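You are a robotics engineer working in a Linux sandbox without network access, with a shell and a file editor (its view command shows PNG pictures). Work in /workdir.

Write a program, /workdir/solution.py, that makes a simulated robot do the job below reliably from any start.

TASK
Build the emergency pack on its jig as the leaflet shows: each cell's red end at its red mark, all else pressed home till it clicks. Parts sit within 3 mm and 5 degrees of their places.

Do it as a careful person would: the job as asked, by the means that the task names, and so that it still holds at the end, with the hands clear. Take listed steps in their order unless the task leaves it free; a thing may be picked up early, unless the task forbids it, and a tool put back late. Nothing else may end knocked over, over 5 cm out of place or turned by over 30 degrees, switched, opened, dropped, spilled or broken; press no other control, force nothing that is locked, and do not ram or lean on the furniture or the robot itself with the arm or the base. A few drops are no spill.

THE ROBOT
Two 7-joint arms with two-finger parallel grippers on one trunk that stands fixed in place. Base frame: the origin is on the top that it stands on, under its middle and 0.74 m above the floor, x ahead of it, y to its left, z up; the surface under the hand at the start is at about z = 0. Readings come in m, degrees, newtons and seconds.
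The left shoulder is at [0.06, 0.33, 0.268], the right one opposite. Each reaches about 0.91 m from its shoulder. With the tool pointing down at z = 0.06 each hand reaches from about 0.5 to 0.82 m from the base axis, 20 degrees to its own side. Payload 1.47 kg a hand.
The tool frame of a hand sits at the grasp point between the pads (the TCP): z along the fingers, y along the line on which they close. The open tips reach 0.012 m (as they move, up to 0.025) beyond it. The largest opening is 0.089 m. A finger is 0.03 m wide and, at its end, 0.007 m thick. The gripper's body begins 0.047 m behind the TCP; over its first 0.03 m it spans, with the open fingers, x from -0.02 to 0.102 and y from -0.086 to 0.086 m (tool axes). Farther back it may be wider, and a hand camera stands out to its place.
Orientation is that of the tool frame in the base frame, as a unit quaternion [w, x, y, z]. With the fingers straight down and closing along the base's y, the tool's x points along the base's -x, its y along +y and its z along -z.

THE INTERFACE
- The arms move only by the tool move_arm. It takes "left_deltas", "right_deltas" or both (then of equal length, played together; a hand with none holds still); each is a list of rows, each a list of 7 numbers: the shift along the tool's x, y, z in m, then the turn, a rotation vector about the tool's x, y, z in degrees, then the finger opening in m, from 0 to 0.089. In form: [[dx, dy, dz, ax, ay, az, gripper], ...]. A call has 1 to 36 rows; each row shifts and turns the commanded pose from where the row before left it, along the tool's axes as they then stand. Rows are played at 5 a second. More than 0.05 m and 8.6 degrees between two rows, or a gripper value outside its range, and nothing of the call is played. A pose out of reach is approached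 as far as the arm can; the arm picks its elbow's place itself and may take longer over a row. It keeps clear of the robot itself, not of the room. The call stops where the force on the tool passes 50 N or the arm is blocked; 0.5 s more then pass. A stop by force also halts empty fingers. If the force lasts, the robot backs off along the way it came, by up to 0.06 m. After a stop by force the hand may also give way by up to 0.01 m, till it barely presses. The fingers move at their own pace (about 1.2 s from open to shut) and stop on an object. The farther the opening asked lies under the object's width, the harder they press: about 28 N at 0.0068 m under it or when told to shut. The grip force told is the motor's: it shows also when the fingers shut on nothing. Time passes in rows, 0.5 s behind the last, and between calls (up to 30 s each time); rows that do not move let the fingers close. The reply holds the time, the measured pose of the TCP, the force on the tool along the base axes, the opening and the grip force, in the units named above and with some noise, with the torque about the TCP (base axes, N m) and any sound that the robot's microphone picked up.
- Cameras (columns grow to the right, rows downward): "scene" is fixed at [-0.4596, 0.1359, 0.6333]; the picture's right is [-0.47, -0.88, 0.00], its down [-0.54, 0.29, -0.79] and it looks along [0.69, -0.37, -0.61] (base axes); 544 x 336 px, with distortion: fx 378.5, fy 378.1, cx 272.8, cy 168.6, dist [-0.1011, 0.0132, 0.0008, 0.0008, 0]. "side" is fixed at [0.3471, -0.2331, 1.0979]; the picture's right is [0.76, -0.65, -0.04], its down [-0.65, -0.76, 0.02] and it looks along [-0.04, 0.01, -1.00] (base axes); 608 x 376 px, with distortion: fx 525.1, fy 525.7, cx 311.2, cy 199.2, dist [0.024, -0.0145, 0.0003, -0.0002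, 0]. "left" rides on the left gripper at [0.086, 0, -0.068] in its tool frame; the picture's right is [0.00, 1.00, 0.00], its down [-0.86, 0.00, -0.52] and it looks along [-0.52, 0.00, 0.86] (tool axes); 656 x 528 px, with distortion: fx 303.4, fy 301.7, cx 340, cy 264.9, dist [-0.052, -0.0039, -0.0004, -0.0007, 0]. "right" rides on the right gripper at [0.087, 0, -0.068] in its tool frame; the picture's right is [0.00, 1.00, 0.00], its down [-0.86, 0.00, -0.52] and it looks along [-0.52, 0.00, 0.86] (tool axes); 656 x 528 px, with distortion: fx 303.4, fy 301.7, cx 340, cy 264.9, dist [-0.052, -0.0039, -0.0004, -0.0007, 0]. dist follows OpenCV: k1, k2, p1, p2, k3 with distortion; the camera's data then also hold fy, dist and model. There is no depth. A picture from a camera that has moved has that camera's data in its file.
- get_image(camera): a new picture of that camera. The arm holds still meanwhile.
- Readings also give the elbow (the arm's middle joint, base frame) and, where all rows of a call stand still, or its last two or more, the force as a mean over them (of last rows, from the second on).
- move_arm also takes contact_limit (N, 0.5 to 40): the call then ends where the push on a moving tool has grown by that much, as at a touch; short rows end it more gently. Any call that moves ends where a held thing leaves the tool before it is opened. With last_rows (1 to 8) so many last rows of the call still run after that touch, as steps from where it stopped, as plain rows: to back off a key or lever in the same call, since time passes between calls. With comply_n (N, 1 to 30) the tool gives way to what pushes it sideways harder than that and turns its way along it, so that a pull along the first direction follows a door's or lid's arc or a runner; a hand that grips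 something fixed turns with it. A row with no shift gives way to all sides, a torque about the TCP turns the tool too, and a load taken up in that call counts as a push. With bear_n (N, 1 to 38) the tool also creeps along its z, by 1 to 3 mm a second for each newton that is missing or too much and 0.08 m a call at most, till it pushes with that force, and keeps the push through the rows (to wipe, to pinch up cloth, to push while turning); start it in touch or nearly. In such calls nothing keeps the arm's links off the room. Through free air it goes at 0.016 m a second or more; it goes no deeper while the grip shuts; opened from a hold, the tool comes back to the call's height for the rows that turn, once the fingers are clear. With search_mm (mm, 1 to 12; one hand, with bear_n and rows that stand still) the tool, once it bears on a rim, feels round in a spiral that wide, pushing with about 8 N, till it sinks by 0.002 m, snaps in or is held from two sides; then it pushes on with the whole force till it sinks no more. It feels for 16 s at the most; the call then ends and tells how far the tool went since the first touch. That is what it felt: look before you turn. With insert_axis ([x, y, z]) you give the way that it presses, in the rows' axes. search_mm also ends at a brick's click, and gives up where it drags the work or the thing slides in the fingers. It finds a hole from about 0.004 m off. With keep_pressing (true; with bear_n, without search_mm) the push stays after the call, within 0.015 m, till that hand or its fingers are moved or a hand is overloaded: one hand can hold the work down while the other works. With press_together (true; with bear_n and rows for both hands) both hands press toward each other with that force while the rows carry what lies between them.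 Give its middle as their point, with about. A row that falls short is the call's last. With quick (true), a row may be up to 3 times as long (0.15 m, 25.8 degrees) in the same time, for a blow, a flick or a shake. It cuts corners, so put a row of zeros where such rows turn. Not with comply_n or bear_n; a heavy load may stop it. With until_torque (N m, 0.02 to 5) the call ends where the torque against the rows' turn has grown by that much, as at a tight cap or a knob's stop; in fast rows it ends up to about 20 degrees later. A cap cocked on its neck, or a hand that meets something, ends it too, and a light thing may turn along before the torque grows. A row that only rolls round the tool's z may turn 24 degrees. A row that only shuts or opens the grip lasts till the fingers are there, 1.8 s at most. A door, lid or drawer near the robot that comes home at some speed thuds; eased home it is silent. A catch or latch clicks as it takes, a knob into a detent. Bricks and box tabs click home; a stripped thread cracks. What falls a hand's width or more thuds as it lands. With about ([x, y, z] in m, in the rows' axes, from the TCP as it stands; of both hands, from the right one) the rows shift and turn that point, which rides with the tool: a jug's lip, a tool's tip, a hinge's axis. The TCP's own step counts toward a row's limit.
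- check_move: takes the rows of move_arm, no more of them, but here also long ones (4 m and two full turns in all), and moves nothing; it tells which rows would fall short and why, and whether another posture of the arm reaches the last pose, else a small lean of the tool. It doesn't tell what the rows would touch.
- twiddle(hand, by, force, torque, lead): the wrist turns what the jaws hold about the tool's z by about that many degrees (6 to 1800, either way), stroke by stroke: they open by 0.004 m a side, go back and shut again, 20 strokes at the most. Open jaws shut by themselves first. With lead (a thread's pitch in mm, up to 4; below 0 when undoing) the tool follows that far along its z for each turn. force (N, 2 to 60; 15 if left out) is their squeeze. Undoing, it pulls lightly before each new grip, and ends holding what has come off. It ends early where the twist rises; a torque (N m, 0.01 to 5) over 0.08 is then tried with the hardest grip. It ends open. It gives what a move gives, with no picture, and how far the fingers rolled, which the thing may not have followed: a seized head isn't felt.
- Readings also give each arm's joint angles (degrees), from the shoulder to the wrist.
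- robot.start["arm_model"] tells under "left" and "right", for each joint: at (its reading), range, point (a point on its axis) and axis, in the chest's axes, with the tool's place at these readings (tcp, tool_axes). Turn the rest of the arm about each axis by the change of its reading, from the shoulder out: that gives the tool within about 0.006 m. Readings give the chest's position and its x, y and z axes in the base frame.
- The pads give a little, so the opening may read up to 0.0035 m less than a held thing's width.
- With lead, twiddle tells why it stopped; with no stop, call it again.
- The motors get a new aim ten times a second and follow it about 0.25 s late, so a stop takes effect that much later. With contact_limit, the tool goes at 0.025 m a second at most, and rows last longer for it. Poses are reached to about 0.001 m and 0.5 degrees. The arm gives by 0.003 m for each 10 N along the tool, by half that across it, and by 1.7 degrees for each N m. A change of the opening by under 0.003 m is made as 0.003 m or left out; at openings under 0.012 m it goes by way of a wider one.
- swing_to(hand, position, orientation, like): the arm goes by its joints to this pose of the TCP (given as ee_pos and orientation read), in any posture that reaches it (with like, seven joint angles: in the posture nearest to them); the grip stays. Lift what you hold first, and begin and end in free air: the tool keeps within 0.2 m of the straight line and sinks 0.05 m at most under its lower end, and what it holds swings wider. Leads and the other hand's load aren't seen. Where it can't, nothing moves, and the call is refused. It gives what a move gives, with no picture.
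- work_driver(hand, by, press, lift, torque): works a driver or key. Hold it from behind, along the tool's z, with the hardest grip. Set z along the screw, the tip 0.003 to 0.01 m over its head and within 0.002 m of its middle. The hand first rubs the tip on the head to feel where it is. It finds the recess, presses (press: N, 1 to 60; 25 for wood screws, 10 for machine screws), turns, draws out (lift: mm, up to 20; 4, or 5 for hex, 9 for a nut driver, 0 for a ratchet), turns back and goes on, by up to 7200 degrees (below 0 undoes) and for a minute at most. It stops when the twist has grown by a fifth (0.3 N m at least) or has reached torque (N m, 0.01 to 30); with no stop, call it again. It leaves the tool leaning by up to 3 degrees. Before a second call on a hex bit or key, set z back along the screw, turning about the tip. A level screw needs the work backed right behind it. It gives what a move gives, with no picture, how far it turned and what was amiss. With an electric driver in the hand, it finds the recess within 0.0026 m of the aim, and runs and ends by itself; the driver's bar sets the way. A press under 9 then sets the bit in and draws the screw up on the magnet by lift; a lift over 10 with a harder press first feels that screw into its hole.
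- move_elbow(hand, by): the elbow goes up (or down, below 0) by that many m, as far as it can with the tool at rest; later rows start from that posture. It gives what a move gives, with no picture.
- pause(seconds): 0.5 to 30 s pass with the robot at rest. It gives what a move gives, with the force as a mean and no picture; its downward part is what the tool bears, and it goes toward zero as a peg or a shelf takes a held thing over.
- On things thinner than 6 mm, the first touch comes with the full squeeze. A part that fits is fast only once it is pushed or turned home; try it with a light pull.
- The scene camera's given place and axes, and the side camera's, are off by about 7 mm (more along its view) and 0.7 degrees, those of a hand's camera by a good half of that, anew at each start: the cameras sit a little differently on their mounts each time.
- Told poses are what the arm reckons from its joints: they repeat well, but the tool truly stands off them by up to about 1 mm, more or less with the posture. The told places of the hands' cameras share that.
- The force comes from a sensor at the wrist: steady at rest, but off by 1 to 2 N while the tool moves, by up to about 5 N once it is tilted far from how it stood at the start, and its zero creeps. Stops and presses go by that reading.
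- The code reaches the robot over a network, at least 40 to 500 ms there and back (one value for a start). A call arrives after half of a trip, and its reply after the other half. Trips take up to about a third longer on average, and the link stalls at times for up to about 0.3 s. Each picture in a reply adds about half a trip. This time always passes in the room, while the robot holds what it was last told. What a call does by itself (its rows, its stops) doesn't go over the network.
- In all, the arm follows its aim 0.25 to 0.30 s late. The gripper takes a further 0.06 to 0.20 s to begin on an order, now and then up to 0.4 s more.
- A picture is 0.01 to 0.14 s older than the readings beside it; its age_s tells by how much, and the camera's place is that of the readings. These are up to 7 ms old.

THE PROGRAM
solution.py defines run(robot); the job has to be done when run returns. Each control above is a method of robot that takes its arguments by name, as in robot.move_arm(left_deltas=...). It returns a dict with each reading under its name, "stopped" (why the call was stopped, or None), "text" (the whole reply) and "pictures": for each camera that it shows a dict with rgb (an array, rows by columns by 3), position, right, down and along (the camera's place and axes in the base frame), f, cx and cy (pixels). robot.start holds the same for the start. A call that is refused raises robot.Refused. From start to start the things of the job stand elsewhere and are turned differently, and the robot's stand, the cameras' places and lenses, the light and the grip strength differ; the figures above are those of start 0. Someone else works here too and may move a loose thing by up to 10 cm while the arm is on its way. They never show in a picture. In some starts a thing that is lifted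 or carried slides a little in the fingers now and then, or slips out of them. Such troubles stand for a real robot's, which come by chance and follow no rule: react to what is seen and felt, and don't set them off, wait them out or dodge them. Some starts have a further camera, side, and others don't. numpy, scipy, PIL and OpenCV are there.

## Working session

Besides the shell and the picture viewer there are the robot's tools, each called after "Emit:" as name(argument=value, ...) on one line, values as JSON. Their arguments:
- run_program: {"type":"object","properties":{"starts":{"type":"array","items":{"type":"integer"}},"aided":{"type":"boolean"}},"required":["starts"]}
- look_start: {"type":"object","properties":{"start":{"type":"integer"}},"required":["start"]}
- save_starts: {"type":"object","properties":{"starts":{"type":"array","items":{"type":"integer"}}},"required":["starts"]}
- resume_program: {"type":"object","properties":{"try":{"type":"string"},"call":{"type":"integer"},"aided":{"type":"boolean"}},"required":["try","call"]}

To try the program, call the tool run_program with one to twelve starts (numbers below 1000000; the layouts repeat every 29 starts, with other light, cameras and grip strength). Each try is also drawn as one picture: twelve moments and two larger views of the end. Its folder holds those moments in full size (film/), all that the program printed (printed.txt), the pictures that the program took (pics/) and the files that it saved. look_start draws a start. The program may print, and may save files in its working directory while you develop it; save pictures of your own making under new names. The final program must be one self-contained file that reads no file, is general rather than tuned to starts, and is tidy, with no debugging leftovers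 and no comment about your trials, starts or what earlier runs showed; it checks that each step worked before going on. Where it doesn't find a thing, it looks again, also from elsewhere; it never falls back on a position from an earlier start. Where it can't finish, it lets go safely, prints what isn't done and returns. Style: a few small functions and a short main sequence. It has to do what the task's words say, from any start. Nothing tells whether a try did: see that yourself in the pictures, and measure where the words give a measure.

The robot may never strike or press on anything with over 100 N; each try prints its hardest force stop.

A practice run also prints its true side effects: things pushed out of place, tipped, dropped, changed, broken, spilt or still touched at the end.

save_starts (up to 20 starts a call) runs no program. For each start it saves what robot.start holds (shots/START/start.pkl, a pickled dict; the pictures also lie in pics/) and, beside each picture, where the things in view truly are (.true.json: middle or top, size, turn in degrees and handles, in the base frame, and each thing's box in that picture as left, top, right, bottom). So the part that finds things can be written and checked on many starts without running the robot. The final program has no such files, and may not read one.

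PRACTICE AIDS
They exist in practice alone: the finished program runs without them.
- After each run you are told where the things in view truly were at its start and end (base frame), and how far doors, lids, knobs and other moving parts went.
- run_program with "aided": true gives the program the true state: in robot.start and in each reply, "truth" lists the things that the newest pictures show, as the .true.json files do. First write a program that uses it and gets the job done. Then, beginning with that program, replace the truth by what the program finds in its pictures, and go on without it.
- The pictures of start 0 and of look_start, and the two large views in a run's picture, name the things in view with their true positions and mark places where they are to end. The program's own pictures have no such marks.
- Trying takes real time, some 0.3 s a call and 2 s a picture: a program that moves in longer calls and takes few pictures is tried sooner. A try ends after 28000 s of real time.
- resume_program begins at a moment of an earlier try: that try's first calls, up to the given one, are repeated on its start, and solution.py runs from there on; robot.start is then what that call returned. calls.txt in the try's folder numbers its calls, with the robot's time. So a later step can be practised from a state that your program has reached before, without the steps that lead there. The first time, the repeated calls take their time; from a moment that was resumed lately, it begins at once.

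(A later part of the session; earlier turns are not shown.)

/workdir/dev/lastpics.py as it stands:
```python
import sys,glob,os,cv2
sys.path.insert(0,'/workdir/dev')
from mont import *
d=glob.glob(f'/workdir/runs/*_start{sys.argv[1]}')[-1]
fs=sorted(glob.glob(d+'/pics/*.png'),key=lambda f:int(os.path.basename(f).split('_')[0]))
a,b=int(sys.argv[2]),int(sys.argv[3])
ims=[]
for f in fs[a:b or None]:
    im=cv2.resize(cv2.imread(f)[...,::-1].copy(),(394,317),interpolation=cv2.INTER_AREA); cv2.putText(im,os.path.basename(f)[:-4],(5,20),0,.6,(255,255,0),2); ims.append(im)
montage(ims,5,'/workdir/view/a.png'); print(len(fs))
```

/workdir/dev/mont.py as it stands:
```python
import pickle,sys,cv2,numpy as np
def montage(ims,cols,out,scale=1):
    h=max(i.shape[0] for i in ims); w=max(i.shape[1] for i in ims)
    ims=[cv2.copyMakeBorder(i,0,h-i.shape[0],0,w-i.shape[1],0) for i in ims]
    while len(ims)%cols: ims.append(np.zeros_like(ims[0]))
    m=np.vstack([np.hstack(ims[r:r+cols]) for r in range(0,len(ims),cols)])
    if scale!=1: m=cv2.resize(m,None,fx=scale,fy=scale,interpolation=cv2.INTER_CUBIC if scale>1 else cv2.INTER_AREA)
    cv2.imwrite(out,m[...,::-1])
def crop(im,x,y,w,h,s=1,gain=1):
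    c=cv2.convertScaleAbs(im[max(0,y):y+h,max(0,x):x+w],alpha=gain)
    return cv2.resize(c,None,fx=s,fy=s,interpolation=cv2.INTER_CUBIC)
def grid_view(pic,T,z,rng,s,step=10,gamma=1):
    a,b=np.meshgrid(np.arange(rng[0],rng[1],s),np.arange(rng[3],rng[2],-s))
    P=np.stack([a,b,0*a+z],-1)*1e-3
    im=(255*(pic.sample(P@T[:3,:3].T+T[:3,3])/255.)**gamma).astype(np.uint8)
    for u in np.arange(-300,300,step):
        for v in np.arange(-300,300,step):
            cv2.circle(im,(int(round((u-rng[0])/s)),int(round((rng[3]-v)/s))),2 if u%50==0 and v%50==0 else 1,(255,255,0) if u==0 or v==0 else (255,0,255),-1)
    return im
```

View /workdir/view/a.png

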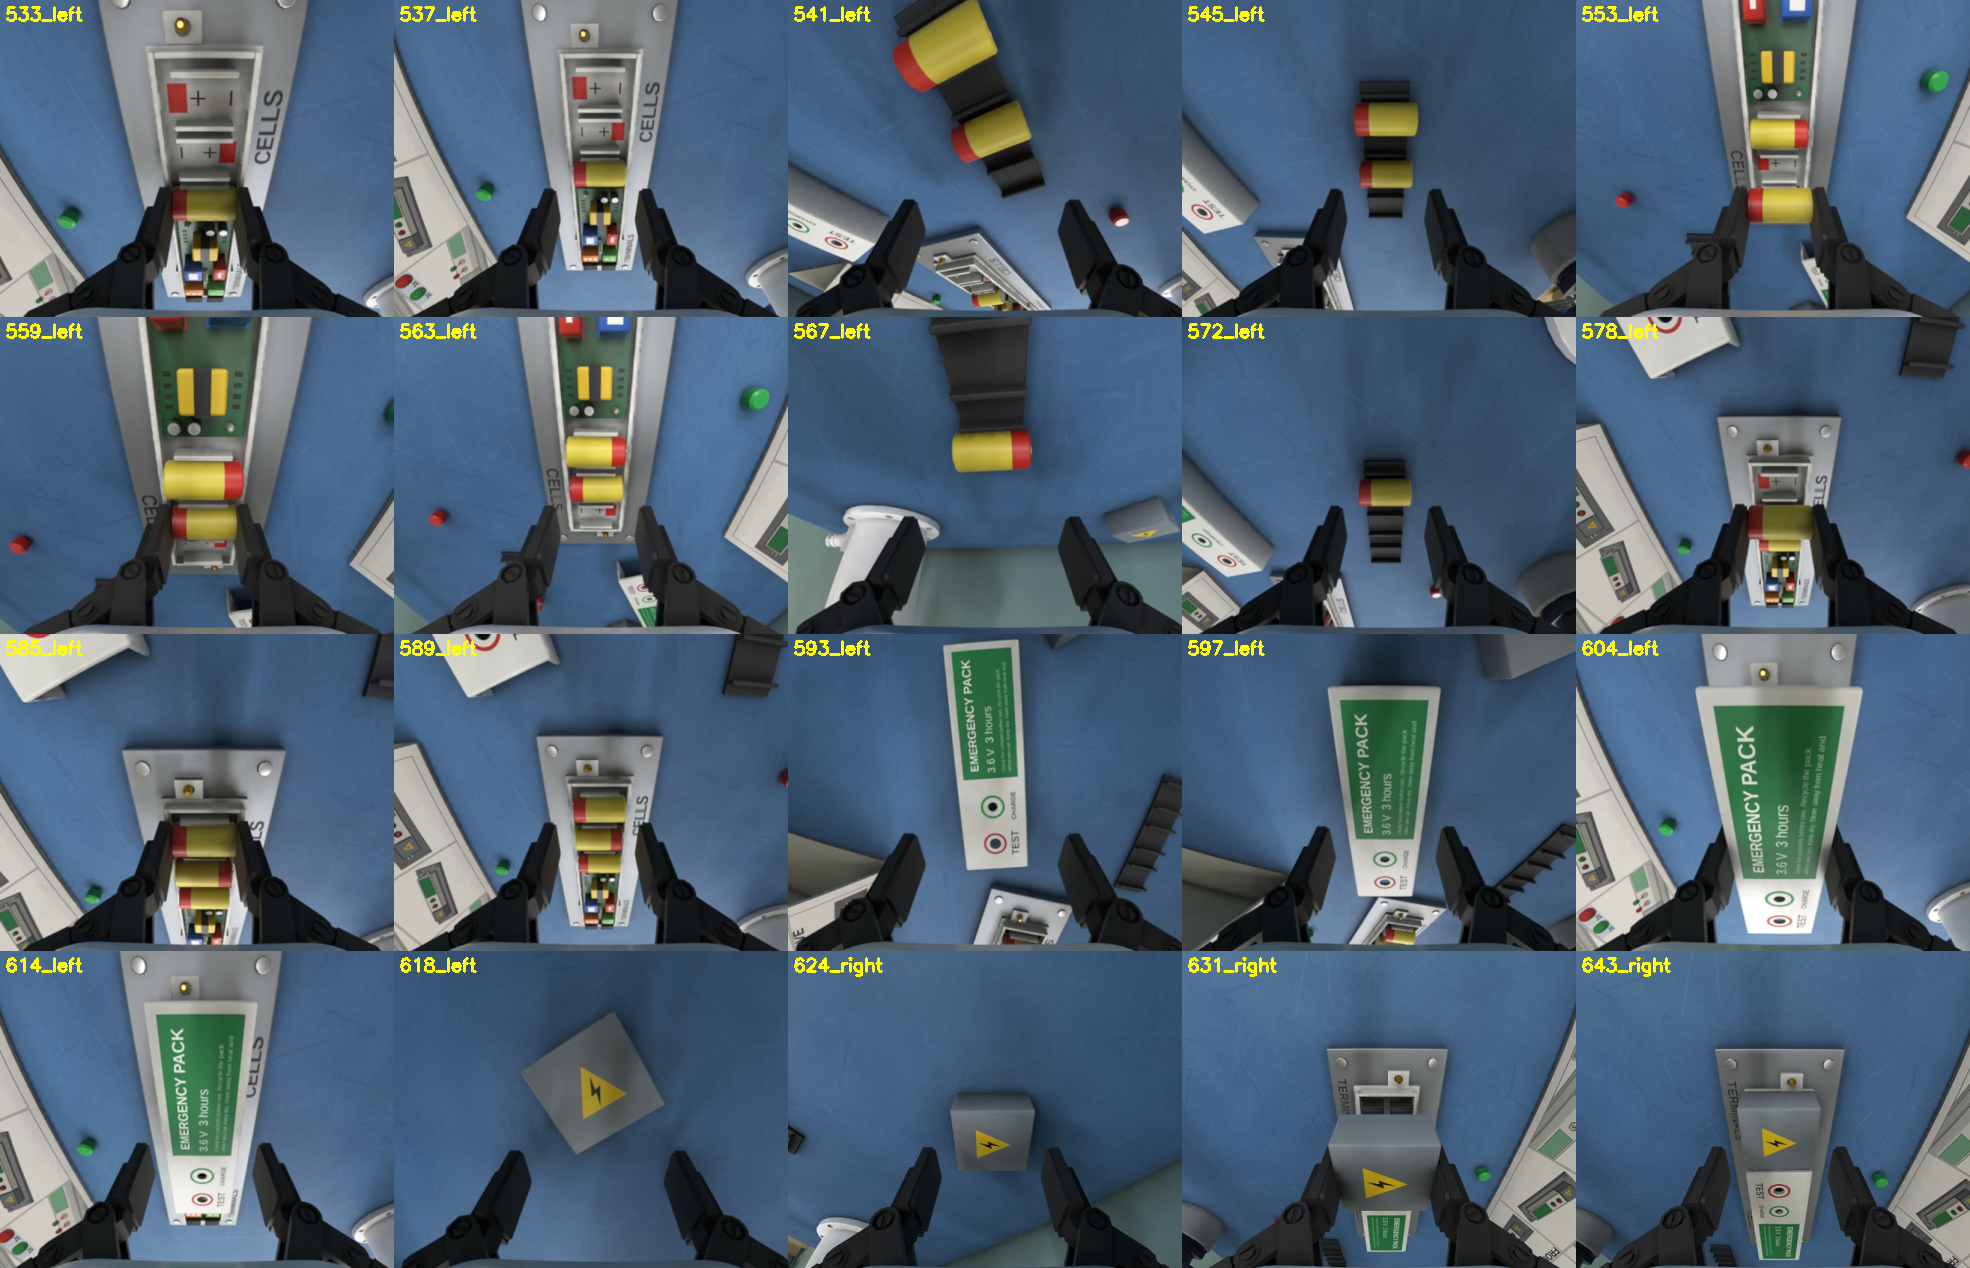

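Emit:
run_program(starts=[223,224,225,226,227,228])

```text
start 223: the program ran to its end; ended at 1156 s after 651 calls; force stops 0; side effects: none; picture: runs/059_start223/film.png
truly, at the start (base frame, m): white pack case middle [0.225, -0.21, 0.008], turned -47.0 degrees; charger board middle [0.148, 0.076, 0.01], turned 143.0 degrees; yellow cell middle [0.424, -0.406, 0.015], turned -45.0 degrees; yellow cell middle [0.458, -0.44, 0.015], turned -45.0 degrees; yellow cell middle [0.492, -0.474, 0.015], turned -45.0 degrees; blue relay middle [0.408, -0.065, 0.009], turned 109.0 degrees; red fuse middle [0.089, -0.098, 0.006], turned 39.0 degrees; orange mains terminal middle [0.3, -0.004, 0.007], turned 84.0 degrees; green lamp terminal middle [0.336, -0.025, 0.007], turned 140.0 degrees; cord grip middle [0.19, -0.01, 0.006], turned -10.0 degrees; cord grip middle [0.041, -0.066, 0.006], turned -33.0 degrees; long pack lid middle [0.258, -0.467, 0.015], turned -37.0 degrees; grey terminal cover middle [0.635, -0.419, 0.015], turned -5.0 degrees; red test button middle [0.3, -0.38, 0.007], turned -150.0 degrees; green charge lens middle [0.488, -0.139, 0.007], turned 162.0 degrees; emergency pack leaflet middle [0.632, -0.087, 0.133], turned -47.0 degrees
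truly, at the end (base frame, m): white pack case middle [0.353, -0.181, 0.018], turned -45.0 degrees; charger board middle [0.323, -0.151, 0.026], turned -45.0 degrees; yellow cell middle [0.425, -0.253, 0.025], turned -45.0 degrees; yellow cell middle [0.401, -0.229, 0.025], turned 135.0 degrees; yellow cell middle [0.376, -0.205, 0.026], turned 135.0 degrees; blue relay middle [0.327, -0.14, 0.027], turned -45.0 degrees; red fuse middle [0.31, -0.157, 0.026], turned -42.0 degrees; orange mains terminal middle [0.301, -0.114, 0.026], turned 135.0 degrees; green lamp terminal middle [0.285, -0.13, 0.026], turned -44.0 degrees; cord grip middle [0.282, -0.094, 0.023], turned 135.0 degrees; cord grip middle [0.266, -0.111, 0.023], turned -45.0 degrees; long pack lid middle [0.375, -0.203, 0.029], turned -45.0 degrees; grey terminal cover middle [0.283, -0.112, 0.029], turned -45.0 degrees; red test button middle [0.326, -0.154, 0.047], turned 122.0 degrees; green charge lens middle [0.35, -0.178, 0.047], turned 41.0 degrees
Trying again: the cell slipped out of the fingers.
The pack is built.

start 224: the program ran to its end; ended at 1090 s after 673 calls; force stops 0; side effects: none; picture: runs/059_start224/film.png
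truly, at the start (base frame, m): white pack case middle [0.473, -0.126, 0.008], turned -11.0 degrees; charger board middle [0.194, 0.147, 0.01], turned 145.0 degrees; yellow cell middle [0.679, -0.043, 0.015], turned 2.0 degrees; yellow cell middle [0.727, -0.041, 0.015], turned 2.0 degrees; yellow cell middle [0.775, -0.039, 0.015], turned 2.0 degrees; blue relay middle [0.552, -0.019, 0.009], turned 143.0 degrees; red fuse middle [0.51, 0.145, 0.006], turned -35.0 degrees; orange mains terminal middle [0.268, 0.053, 0.007], turned 8.0 degrees; green lamp terminal middle [0.177, 0.045, 0.007], turned 64.0 degrees; cord grip middle [0.214, -0.024, 0.006], turned -123.0 degrees; cord grip middle [0.5, 0.188, 0.006], turned -39.0 degrees; long pack lid middle [0.728, 0.239, 0.015], turned -59.0 degrees; grey terminal cover middle [0.824, -0.139, 0.015], turned 25.0 degrees; red test button middle [0.57, 0.156, 0.007], turned -172.0 degrees; green charge lens middle [0.654, 0.07, 0.007], turned 178.0 degrees; emergency pack leaflet middle [0.398, 0.338, 0.133], turned 9.0 degrees
truly, at the end (base frame, m): white pack case middle [0.464, 0.058, 0.018], turned 2.0 degrees; charger board middle [0.422, 0.056, 0.026], turned 3.0 degrees; yellow cell middle [0.497, 0.059, 0.026], turned 2.0 degrees; yellow cell middle [0.531, 0.059, 0.025], turned -177.0 degrees; yellow cell middle [0.566, 0.061, 0.026], turned 2.0 degrees; blue relay middle [0.416, 0.066, 0.027], turned 3.0 degrees; red fuse middle [0.417, 0.042, 0.026], turned -178.0 degrees; orange mains terminal middle [0.379, 0.065, 0.026], turned -177.0 degrees; green lamp terminal middle [0.38, 0.043, 0.026], turned 4.0 degrees; cord grip middle [0.353, 0.041, 0.023], turned -177.0 degrees; cord grip middle [0.352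, 0.065, 0.023], turned -178.0 degrees; long pack lid middle [0.495, 0.059, 0.029], turned 2.0 degrees; grey terminal cover middle [0.366, 0.054, 0.029], turned 2.0 degrees; red test button middle [0.426, 0.056, 0.048], turned -157.0 degrees; green charge lens middle [0.46, 0.058, 0.047], turned -173.0 degrees
Trying again: the lid slipped out of the fingers.
The pack is built.

start 225: the program ran to its end; ended at 1336 s after 663 calls; force stops 0; side effects: none; picture: runs/059_start225/film.png
truly, at the start (base frame, m): white pack case middle [0.246, -0.006, 0.008], turned -86.0 degrees; charger board middle [0.381, 0.405, 0.01], turned -23.0 degrees; yellow cell middle [0.262, -0.215, 0.015], turned -83.0 degrees; yellow cell middle [0.267, -0.262, 0.015], turned -83.0 degrees; yellow cell middle [0.273, -0.31, 0.015], turned -83.0 degrees; blue relay middle [0.241, 0.382, 0.009], turned 43.0 degrees; red fuse middle [0.143, 0.066, 0.006], turned 126.0 degrees; orange mains terminal middle [0.39, 0.302, 0.007], turned -147.0 degrees; green lamp terminal middle [0.111, 0.175, 0.007], turned -122.0 degrees; cord grip middle [0.258, 0.21, 0.006], turned 50.0 degrees; cord grip middle [0.298, 0.277, 0.006], turned 37.0 degrees; long pack lid middle [0.532, -0.325, 0.015], turned 127.0 degrees; grey terminal cover middle [0.145, -0.158, 0.015], turned 73.0 degrees; red test button middle [0.319, -0.408, 0.007], turned -66.0 degrees; green charge lens middle [0.349, -0.312, 0.007], turned 120.0 degrees; emergency pack leaflet middle [0.512, 0.03, 0.133], turned -84.0 degrees
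truly, at the end (base frame, m): white pack case middle [0.347, 0.006, 0.018], turned -83.0 degrees; charger board middle [0.342, 0.049, 0.026], turned -83.0 degrees; yellow cell middle [0.359, -0.095, 0.025], turned -83.0 degrees; yellow cell middle [0.355, -0.061, 0.025], turned 96.0 degrees; yellow cell middle [0.352, -0.027, 0.025], turned -83.0 degrees; blue relay middle [0.352, 0.055, 0.027], turned -84.0 degrees; red fuse middle [0.328, 0.052, 0.026], turned -83.0 degrees; orange mains terminal middle [0.348, 0.092, 0.026], turned -83.0 degrees; green lamp terminal middle [0.326, 0.089, 0.026], turned 96.0 degrees; cord grip middle [0.322, 0.115, 0.023], turned -83.0 degrees; cord grip middle [0.346, 0.118, 0.023], turned -83.0 degrees; long pack lid middle [0.35, -0.025, 0.029], turned -83.0 degrees; grey terminal cover middle [0.335, 0.104, 0.029], turned -84.0 degrees; red test button middle [0.342, 0.044, 0.047], turned -38.0 degrees; green charge lens middle [0.346, 0.01, 0.048], turned 141.0 degrees
The pack is built.

start 226: the program ran to its end; ended at 1445 s after 718 calls; force stops 0; side effects: none; picture: runs/059_start226/film.png
truly, at the start (base frame, m): white pack case middle [0.251, -0.001, 0.008], turned -87.0 degrees; charger board middle [0.355, 0.22, 0.01], turned -115.0 degrees; yellow cell middle [0.26, -0.251, 0.015], turned -86.0 degrees; yellow cell middle [0.263, -0.299, 0.015], turned -86.0 degrees; yellow cell middle [0.266, -0.347, 0.015], turned -86.0 degrees; blue relay middle [0.256, 0.224, 0.009], turned -103.0 degrees; red fuse middle [0.128, -0.081, 0.006], turned 103.0 degrees; orange mains terminal middle [0.202, 0.226, 0.007], turned -10.0 degrees; green lamp terminal middle [0.49, 0.005, 0.007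], turned 100.0 degrees; cord grip middle [0.259, 0.357, 0.006], turned 50.0 degrees; cord grip middle [0.179, 0.164, 0.006], turned -100.0 degrees; long pack lid middle [0.528, -0.37, 0.015], turned -144.0 degrees; grey terminal cover middle [0.336, -0.416, 0.015], turned 119.0 degrees; red test button middle [0.159, -0.379, 0.007], turned 142.0 degrees; green charge lens middle [0.197, -0.202, 0.007], turned 69.0 degrees; emergency pack leaflet middle [0.626, 0.018, 0.133], turned -88.0 degrees
truly, at the end (base frame, m): white pack case middle [0.355, -0.034, 0.018], turned -86.0 degrees; charger board middle [0.352, 0.008, 0.026], turned -86.0 degrees; yellow cell middle [0.358, -0.068, 0.025], turned -86.0 degrees; yellow cell middle [0.364, -0.136, 0.025], turned -86.0 degrees; yellow cell middle [0.36, -0.101, 0.025], turned 94.0 degrees; blue relay middle [0.363, 0.014, 0.027], turned -86.0 degrees; red fuse middle [0.339, 0.012, 0.026], turned 94.0 degrees; orange mains terminal middle [0.361, 0.051, 0.026], turned -86.0 degrees; green lamp terminal middle [0.339, 0.049, 0.026], turned -86.0 degrees; cord grip middle [0.336, 0.076, 0.023], turned -86.0 degrees; cord grip middle [0.36, 0.077, 0.023], turned -87.0 degrees; long pack lid middle [0.357, -0.066, 0.029], turned -86.0 degrees; grey terminal cover middle [0.349, 0.063, 0.029], turned -86.0 degrees; red test button middle [0.353, 0.004, 0.047], turned 93.0 degrees; green charge lens middle [0.355, -0.031, 0.047], turned -47.0 degrees
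Trying again: the cell slipped out of the fingers.
Trying again: the lid slipped out of the fingers.
The pack is built.

start 227: the program ran to its end; ended at 2061 s after 1217 calls; force stops 0; side effects: ep lens on the floor; picture: runs/059_start227/film.png
truly, at the start (base frame, m): white pack case middle [0.33, -0.27, 0.008], turned -37.0 degrees; charger board middle [0.206, 0.033, 0.01], turned 143.0 degrees; yellow cell middle [0.474, -0.388, 0.015], turned -39.0 degrees; yellow cell middle [0.511, -0.418, 0.015], turned -39.0 degrees; yellow cell middle [0.549, -0.448, 0.015], turned -39.0 degrees; blue relay middle [0.108, -0.054, 0.009], turned -24.0 degrees; red fuse middle [0.135, -0.138, 0.006], turned -67.0 degrees; orange mains terminal middle [0.074, -0.08, 0.007], turned 143.0 degrees; green lamp terminal middle [0.302, 0.076, 0.007], turned 80.0 degrees; cord grip middle [0.28, -0.336, 0.006], turned -109.0 degrees; cord grip middle [0.198, -0.148, 0.006], turned 30.0 degrees; long pack lid middle [0.632, -0.326, 0.015], turned -38.0 degrees; grey terminal cover middle [0.449, -0.574, 0.015], turned -16.0 degrees; red test button middle [0.446, -0.058, 0.007], turned -174.0 degrees; green charge lens middle [0.713, -0.266, 0.007], turned 177.0 degrees; emergency pack leaflet middle [0.603, -0.014, 0.133], turned -37.0 degrees
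truly, at the end (base frame, m): 
Trying again: the cell slipped out of the fingers.
Trying again: the fingers did not close on the cell.
Trying again: the cell slipped out of the fingers.
Trying again: the lens is not home.
Trying again: no lens was found.
Trying again: no lens was found.
Trying again: no lens was found.
Stopped: no lens was found. Not fitted: lens, button

start 228: the program ran to its end; ended at 1103 s after 660 calls; force stops 0; side effects: none; picture: runs/059_start228/film.png
truly, at the start (base frame, m): white pack case middle [0.195, 0.153, 0.008], turned 92.0 degrees; charger board middle [0.463, 0.299, 0.01], turned -96.0 degrees; yellow cell middle [0.229, -0.098, 0.015], turned -94.0 degrees; yellow cell middle [0.225, -0.146, 0.015], turned -94.0 degrees; yellow cell middle [0.222, -0.194, 0.015], turned -94.0 degrees; blue relay middle [0.262, 0.0, 0.009], turned 120.0 degrees; red fuse middle [0.271, 0.075, 0.006], turned 88.0 degrees; orange mains terminal middle [0.422, 0.416, 0.007], turned -16.0 degrees; green lamp terminal middle [0.175, 0.43, 0.007], turned 166.0 degrees; cord grip middle [0.271, 0.342, 0.006], turned 132.0 degrees; cord grip middle [0.299, 0.555, 0.006], turned -144.0 degrees; long pack lid middle [0.378, -0.235, 0.015], turned -93.0 degrees; grey terminal cover middle [0.287, -0.281, 0.015], turned 110.0 degrees; red test button middle [0.494, -0.079, 0.007], turned 56.0 degrees; green charge lens middle [0.494, -0.132, 0.007], turned -151.0 degrees; emergency pack leaflet middle [0.637, 0.104, 0.133], turned -92.0 degrees
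truly, at the end (base frame, m): white pack case middle [0.352, 0.105, 0.018], turned -94.0 degrees; charger board middle [0.355, 0.146, 0.026], turned -93.0 degrees; yellow cell middle [0.347, 0.003, 0.025], turned -94.0 degrees; yellow cell middle [0.348, 0.036, 0.025], turned 86.0 degrees; yellow cell middle [0.35, 0.071, 0.025], turned -94.0 degrees; blue relay middle [0.365, 0.15, 0.027], turned -94.0 degrees; red fuse middle [0.342, 0.152, 0.026], turned -94.0 degrees; orange mains terminal middle [0.368, 0.187, 0.026], turned 87.0 degrees; green lamp terminal middle [0.346, 0.189, 0.026], turned 87.0 degrees; cord grip middle [0.347, 0.216, 0.023], turned 86.0 degrees; cord grip middle [0.371, 0.215, 0.023], turned -94.0 degrees; long pack lid middle [0.35, 0.073, 0.029], turned -94.0 degrees; grey terminal cover middle [0.358, 0.202, 0.029], turned -94.0 degrees; red test button middle [0.354, 0.143, 0.047], turned 132.0 degrees; green charge lens middle [0.352, 0.108, 0.048], turned -113.0 degrees
The pack is built.
```

```bash
cd /workdir && python3 dev/lastpics.py 223 -32 -12 && cp view/a.png view/b.png; ls runs/059_start227/pics/*.png | xargs -n1 basename | sort -n | tr '\n' ' '
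```

```text
110
000_left.png 000_right.png 000_scene.png 000_side.png 005_left.png 007_left.png 010_left.png 012_left.png 015_left.png 022_right.png 026_right.png 029_right.png 031_right.png 034_right.png 038_right.png 042_right.png 044_right.png 048_right.png 056_right.png 064_right.png 068_right.png 085_right.png 090_right.png 098_right.png 100_right.png 107_right.png 126_right.png 129_right.png 140_left.png 159_left.png 164_left.png 171_left.png 183_left.png 187_left.png 191_left.png 207_left.png 212_left.png 220_left.png 236_left.png 243_left.png 247_left.png 253_left.png 272_left.png 275_left.png 281_left.png 288_left.png 300_left.png 304_left.png 307_left.png 311_left.png 325_left.png 331_left.png 352_left.png 358_left.png 365_left.png 380_left.png 384_left.png 388_left.png 404_left.png 409_left.png 426_left.png 431_left.png 439_left.png 459_left.png 464_left.png 482_left.png 487_left.png 494_left.png 513_right.png 517_right.png 524_right.png 531_right.png 535_right.png 539_right.png 543_right.png 551_right.png 553_right.png 556_right.png 558_right.png 562_right.png 569_right.png 575_right.png 592_right.png 594_right.png 596_right.png 600_right.png 609_right.png 614_right.png 624_right.png 626_right.png 628_right.png 632_right.png 649_right.png 654_right.png 660_right.png 666_right.png 682_right.png 686_right.png 693_right.png 704_right.png 708_right.png 714_right.png 722_right.png 737_right.png 743_right.png 747_right.png 751_right.png 756_right.png 758_right.png 776_right.png 781_right.png 784_right.png 789_right.png 805_right.png 809_right.png 812_right.png 816_right.png 836_right.png 840_right.png 843_right.png 848_right.png 856_right.png 872_right.png 888_right.png 890_right.png 892_right.png 894_right.png 896_right.png 899_right.png 901_right.png 905_right.png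 908_right.png 913_right.png 916_right.png 918_right.png 922_right.png 930_left.png 933_left.png 937_right.png 944_left.png 948_left.png 952_left.png 956_left.png 959_right.png 962_right.png 964_right.png 967_right.png 969_right.png 972_right.png 974_right.png 977_right.png 979_right.png 981_right.png 983_right.png 986_right.png 990_right.png 992_right.png 994_right.png 996_right.png 998_right.png 1001_right.png 1003_right.png 1006_right.png 1012_right.png 1019_right.png 1024_right.png 1029_right.png 1031_right.png 1036_right.png 1046_right.png 1053_right.png 1056_right.png 1059_right.png 1062_right.png 1065_right.png 1068_right.png 1071_right.png 1073_right.png 1075_right.png 1077_right.png 1079_right.png 1082_right.png 1084_right.png 1086_right.png 1089_right.png 1092_right.png 1096_right.png 1098_right.png 1100_right.png 1102_right.png 1104_right.png 1107_right.png 1113_left.png 1116_right.png 1120_right.png 1128_right.png 1133_right.png 1137_right.png 1141_right.png 1143_right.png 1147_right.png 1150_right.png 1153_right.png 1155_right.png 1159_right.png 1162_right.png 1164_right.png 1167_right.png 1169_right.png 1172_right.png 1175_right.png 1177_right.png 1180_right.png 1182_right.png 1184_right.png 1187_right.png 1192_right.png 1194_right.png 1196_right.png 1198_right.png 1200_right.png 1203_right.png 1206_right.png 1208_right.png 1213_right.png 1218_right.png 1222_right.png 1224_right.png 1226_right.png 1232_left.png 1238_right.png 1242_right.png 1245_right.png 1248_right.png 1251_right.png 1254_right.png 1257_right.png 1261_right.png 1263_right.png 1265_right.png 1267_right.png 1269_right.png 1272_right.png 1274_right.png 1276_right.png 1278_right.png 1281_right.png 1283_right.png 1285_right.png 
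```

View /workdir/view/b.png

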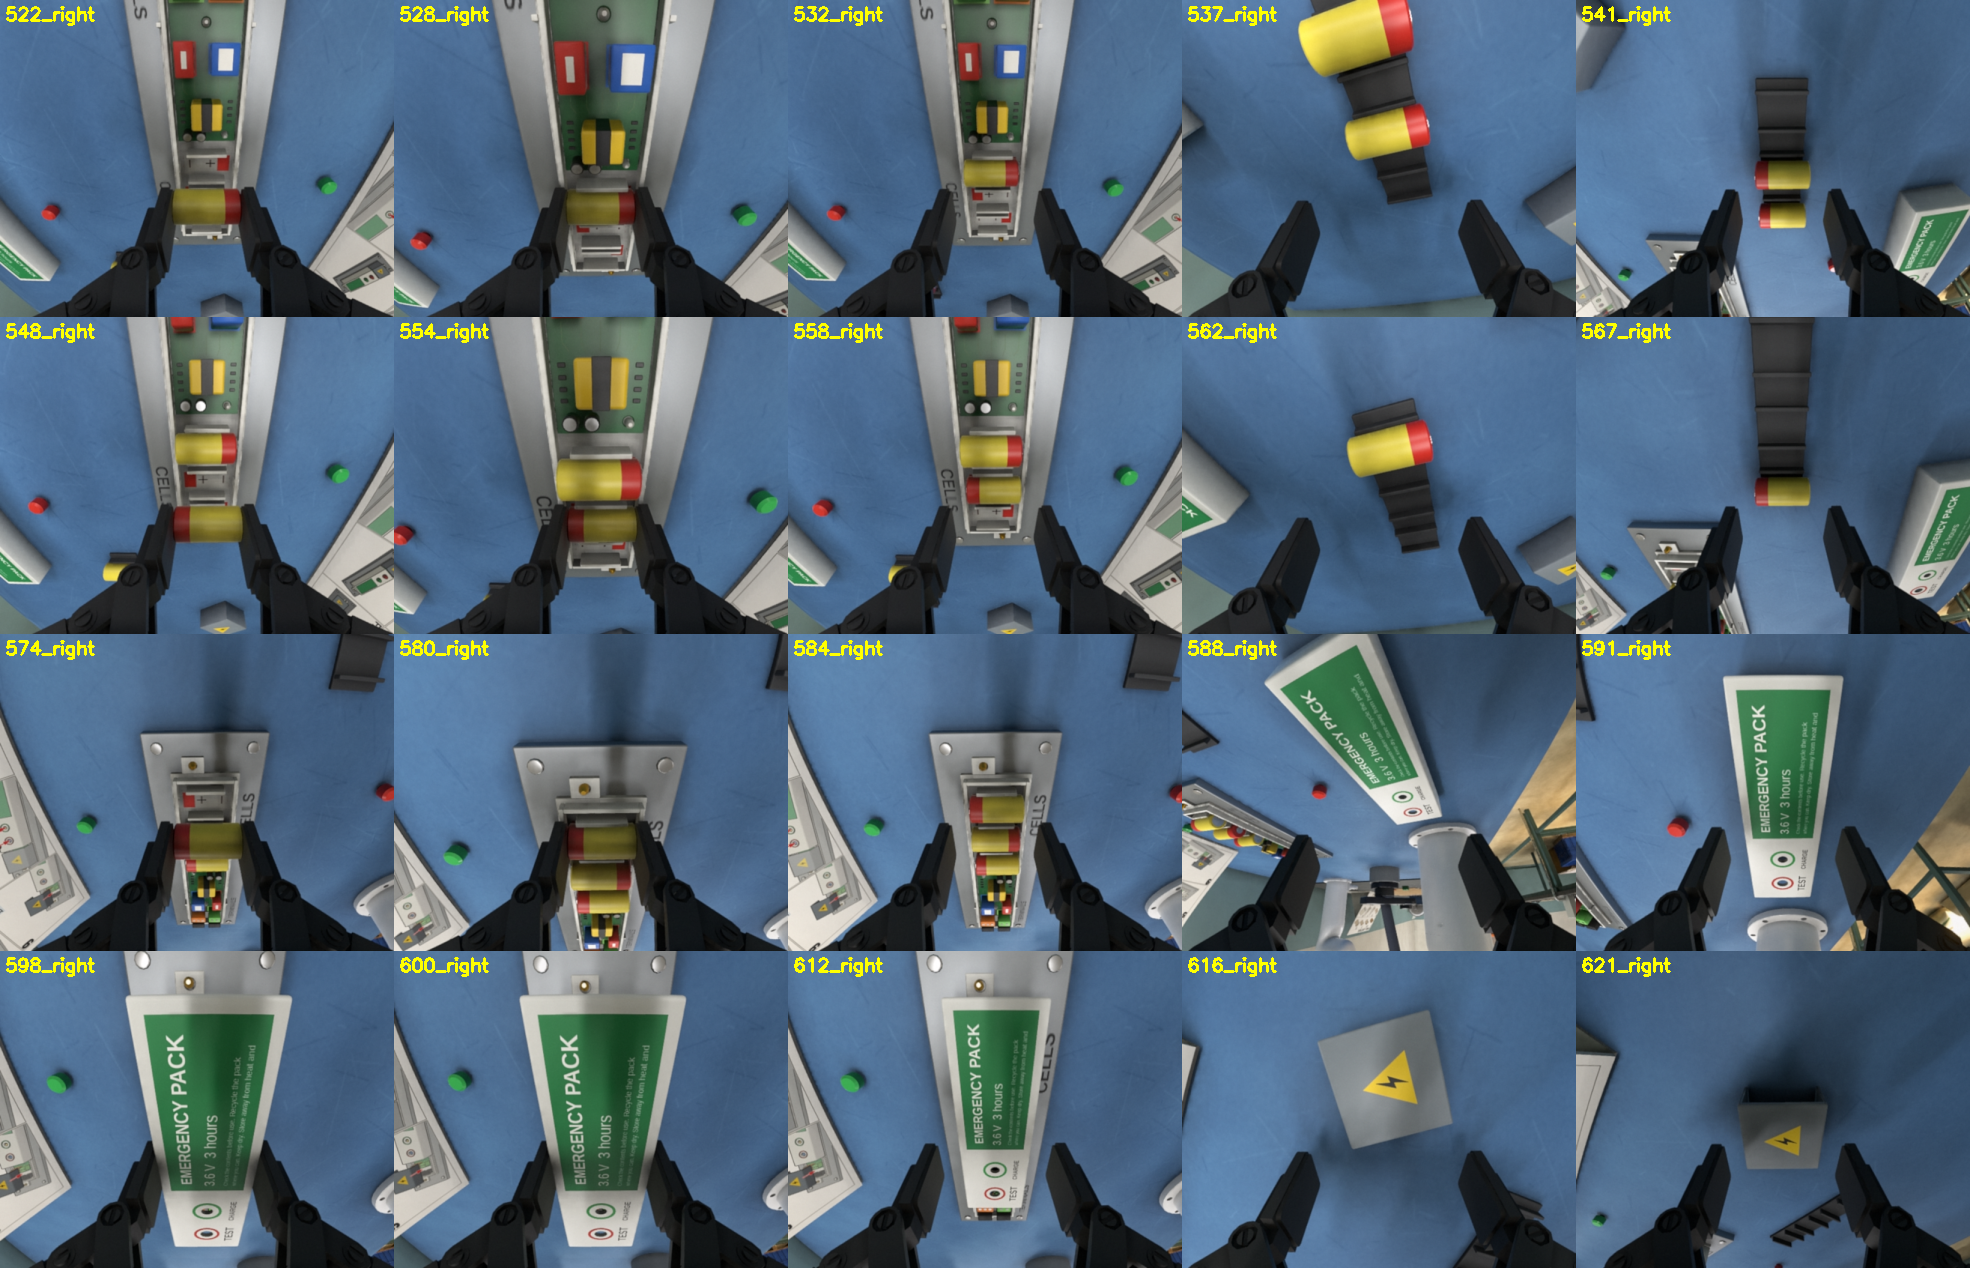

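```bash
cd /workdir && ./r <<'E'
from mont import *
import cv2
ims=[]
for n in [743,747,751,756,758,776,781,784,789,805,809,812,816,836,840,843,848,856,872,888]:
    im=cv2.resize(cv2.imread(f'/workdir/runs/059_start227/pics/{n}_right.png')[...,::-1].copy(),(459,370),interpolation=cv2.INTER_AREA); cv2.putText(im,str(n),(5,20),0,.6,(255,255,0),2); ims.append(im)
montage(ims,5,'/workdir/view/a.png')
E
grep -n "get_image" runs/059_start227/calls.txt | sed -n 112,135p | tr '\n' ';'
```

```text
749:749 1238.7 s get_image;753:753 1243.6 s get_image;771:771 1274.8 s get_image;775:775 1282.2 s get_image;778:778 1285.3 s get_image;783:783 1294.7 s get_image;791:791 1307.0 s get_image;806:806 1348.9 s get_image;822:822 1372.8 s get_image;824:824 1376.4 s get_image;826:826 1378.7 s get_image;828:828 1381.3 s get_image;830:830 1383.9 s get_image;833:833 1389.0 s get_image;835:835 1391.7 s get_image;839:839 1397.4 s get_image;842:842 1402.7 s get_image;846:846 1410.3 s get_image;849:849 1414.6 s get_image;851:851 1416.6 s get_image;855:855 1423.2 s get_image;863:863 1438.1 s get_image;866:866 1442.2 s get_image;870:870 1447.6 s get_image;
```

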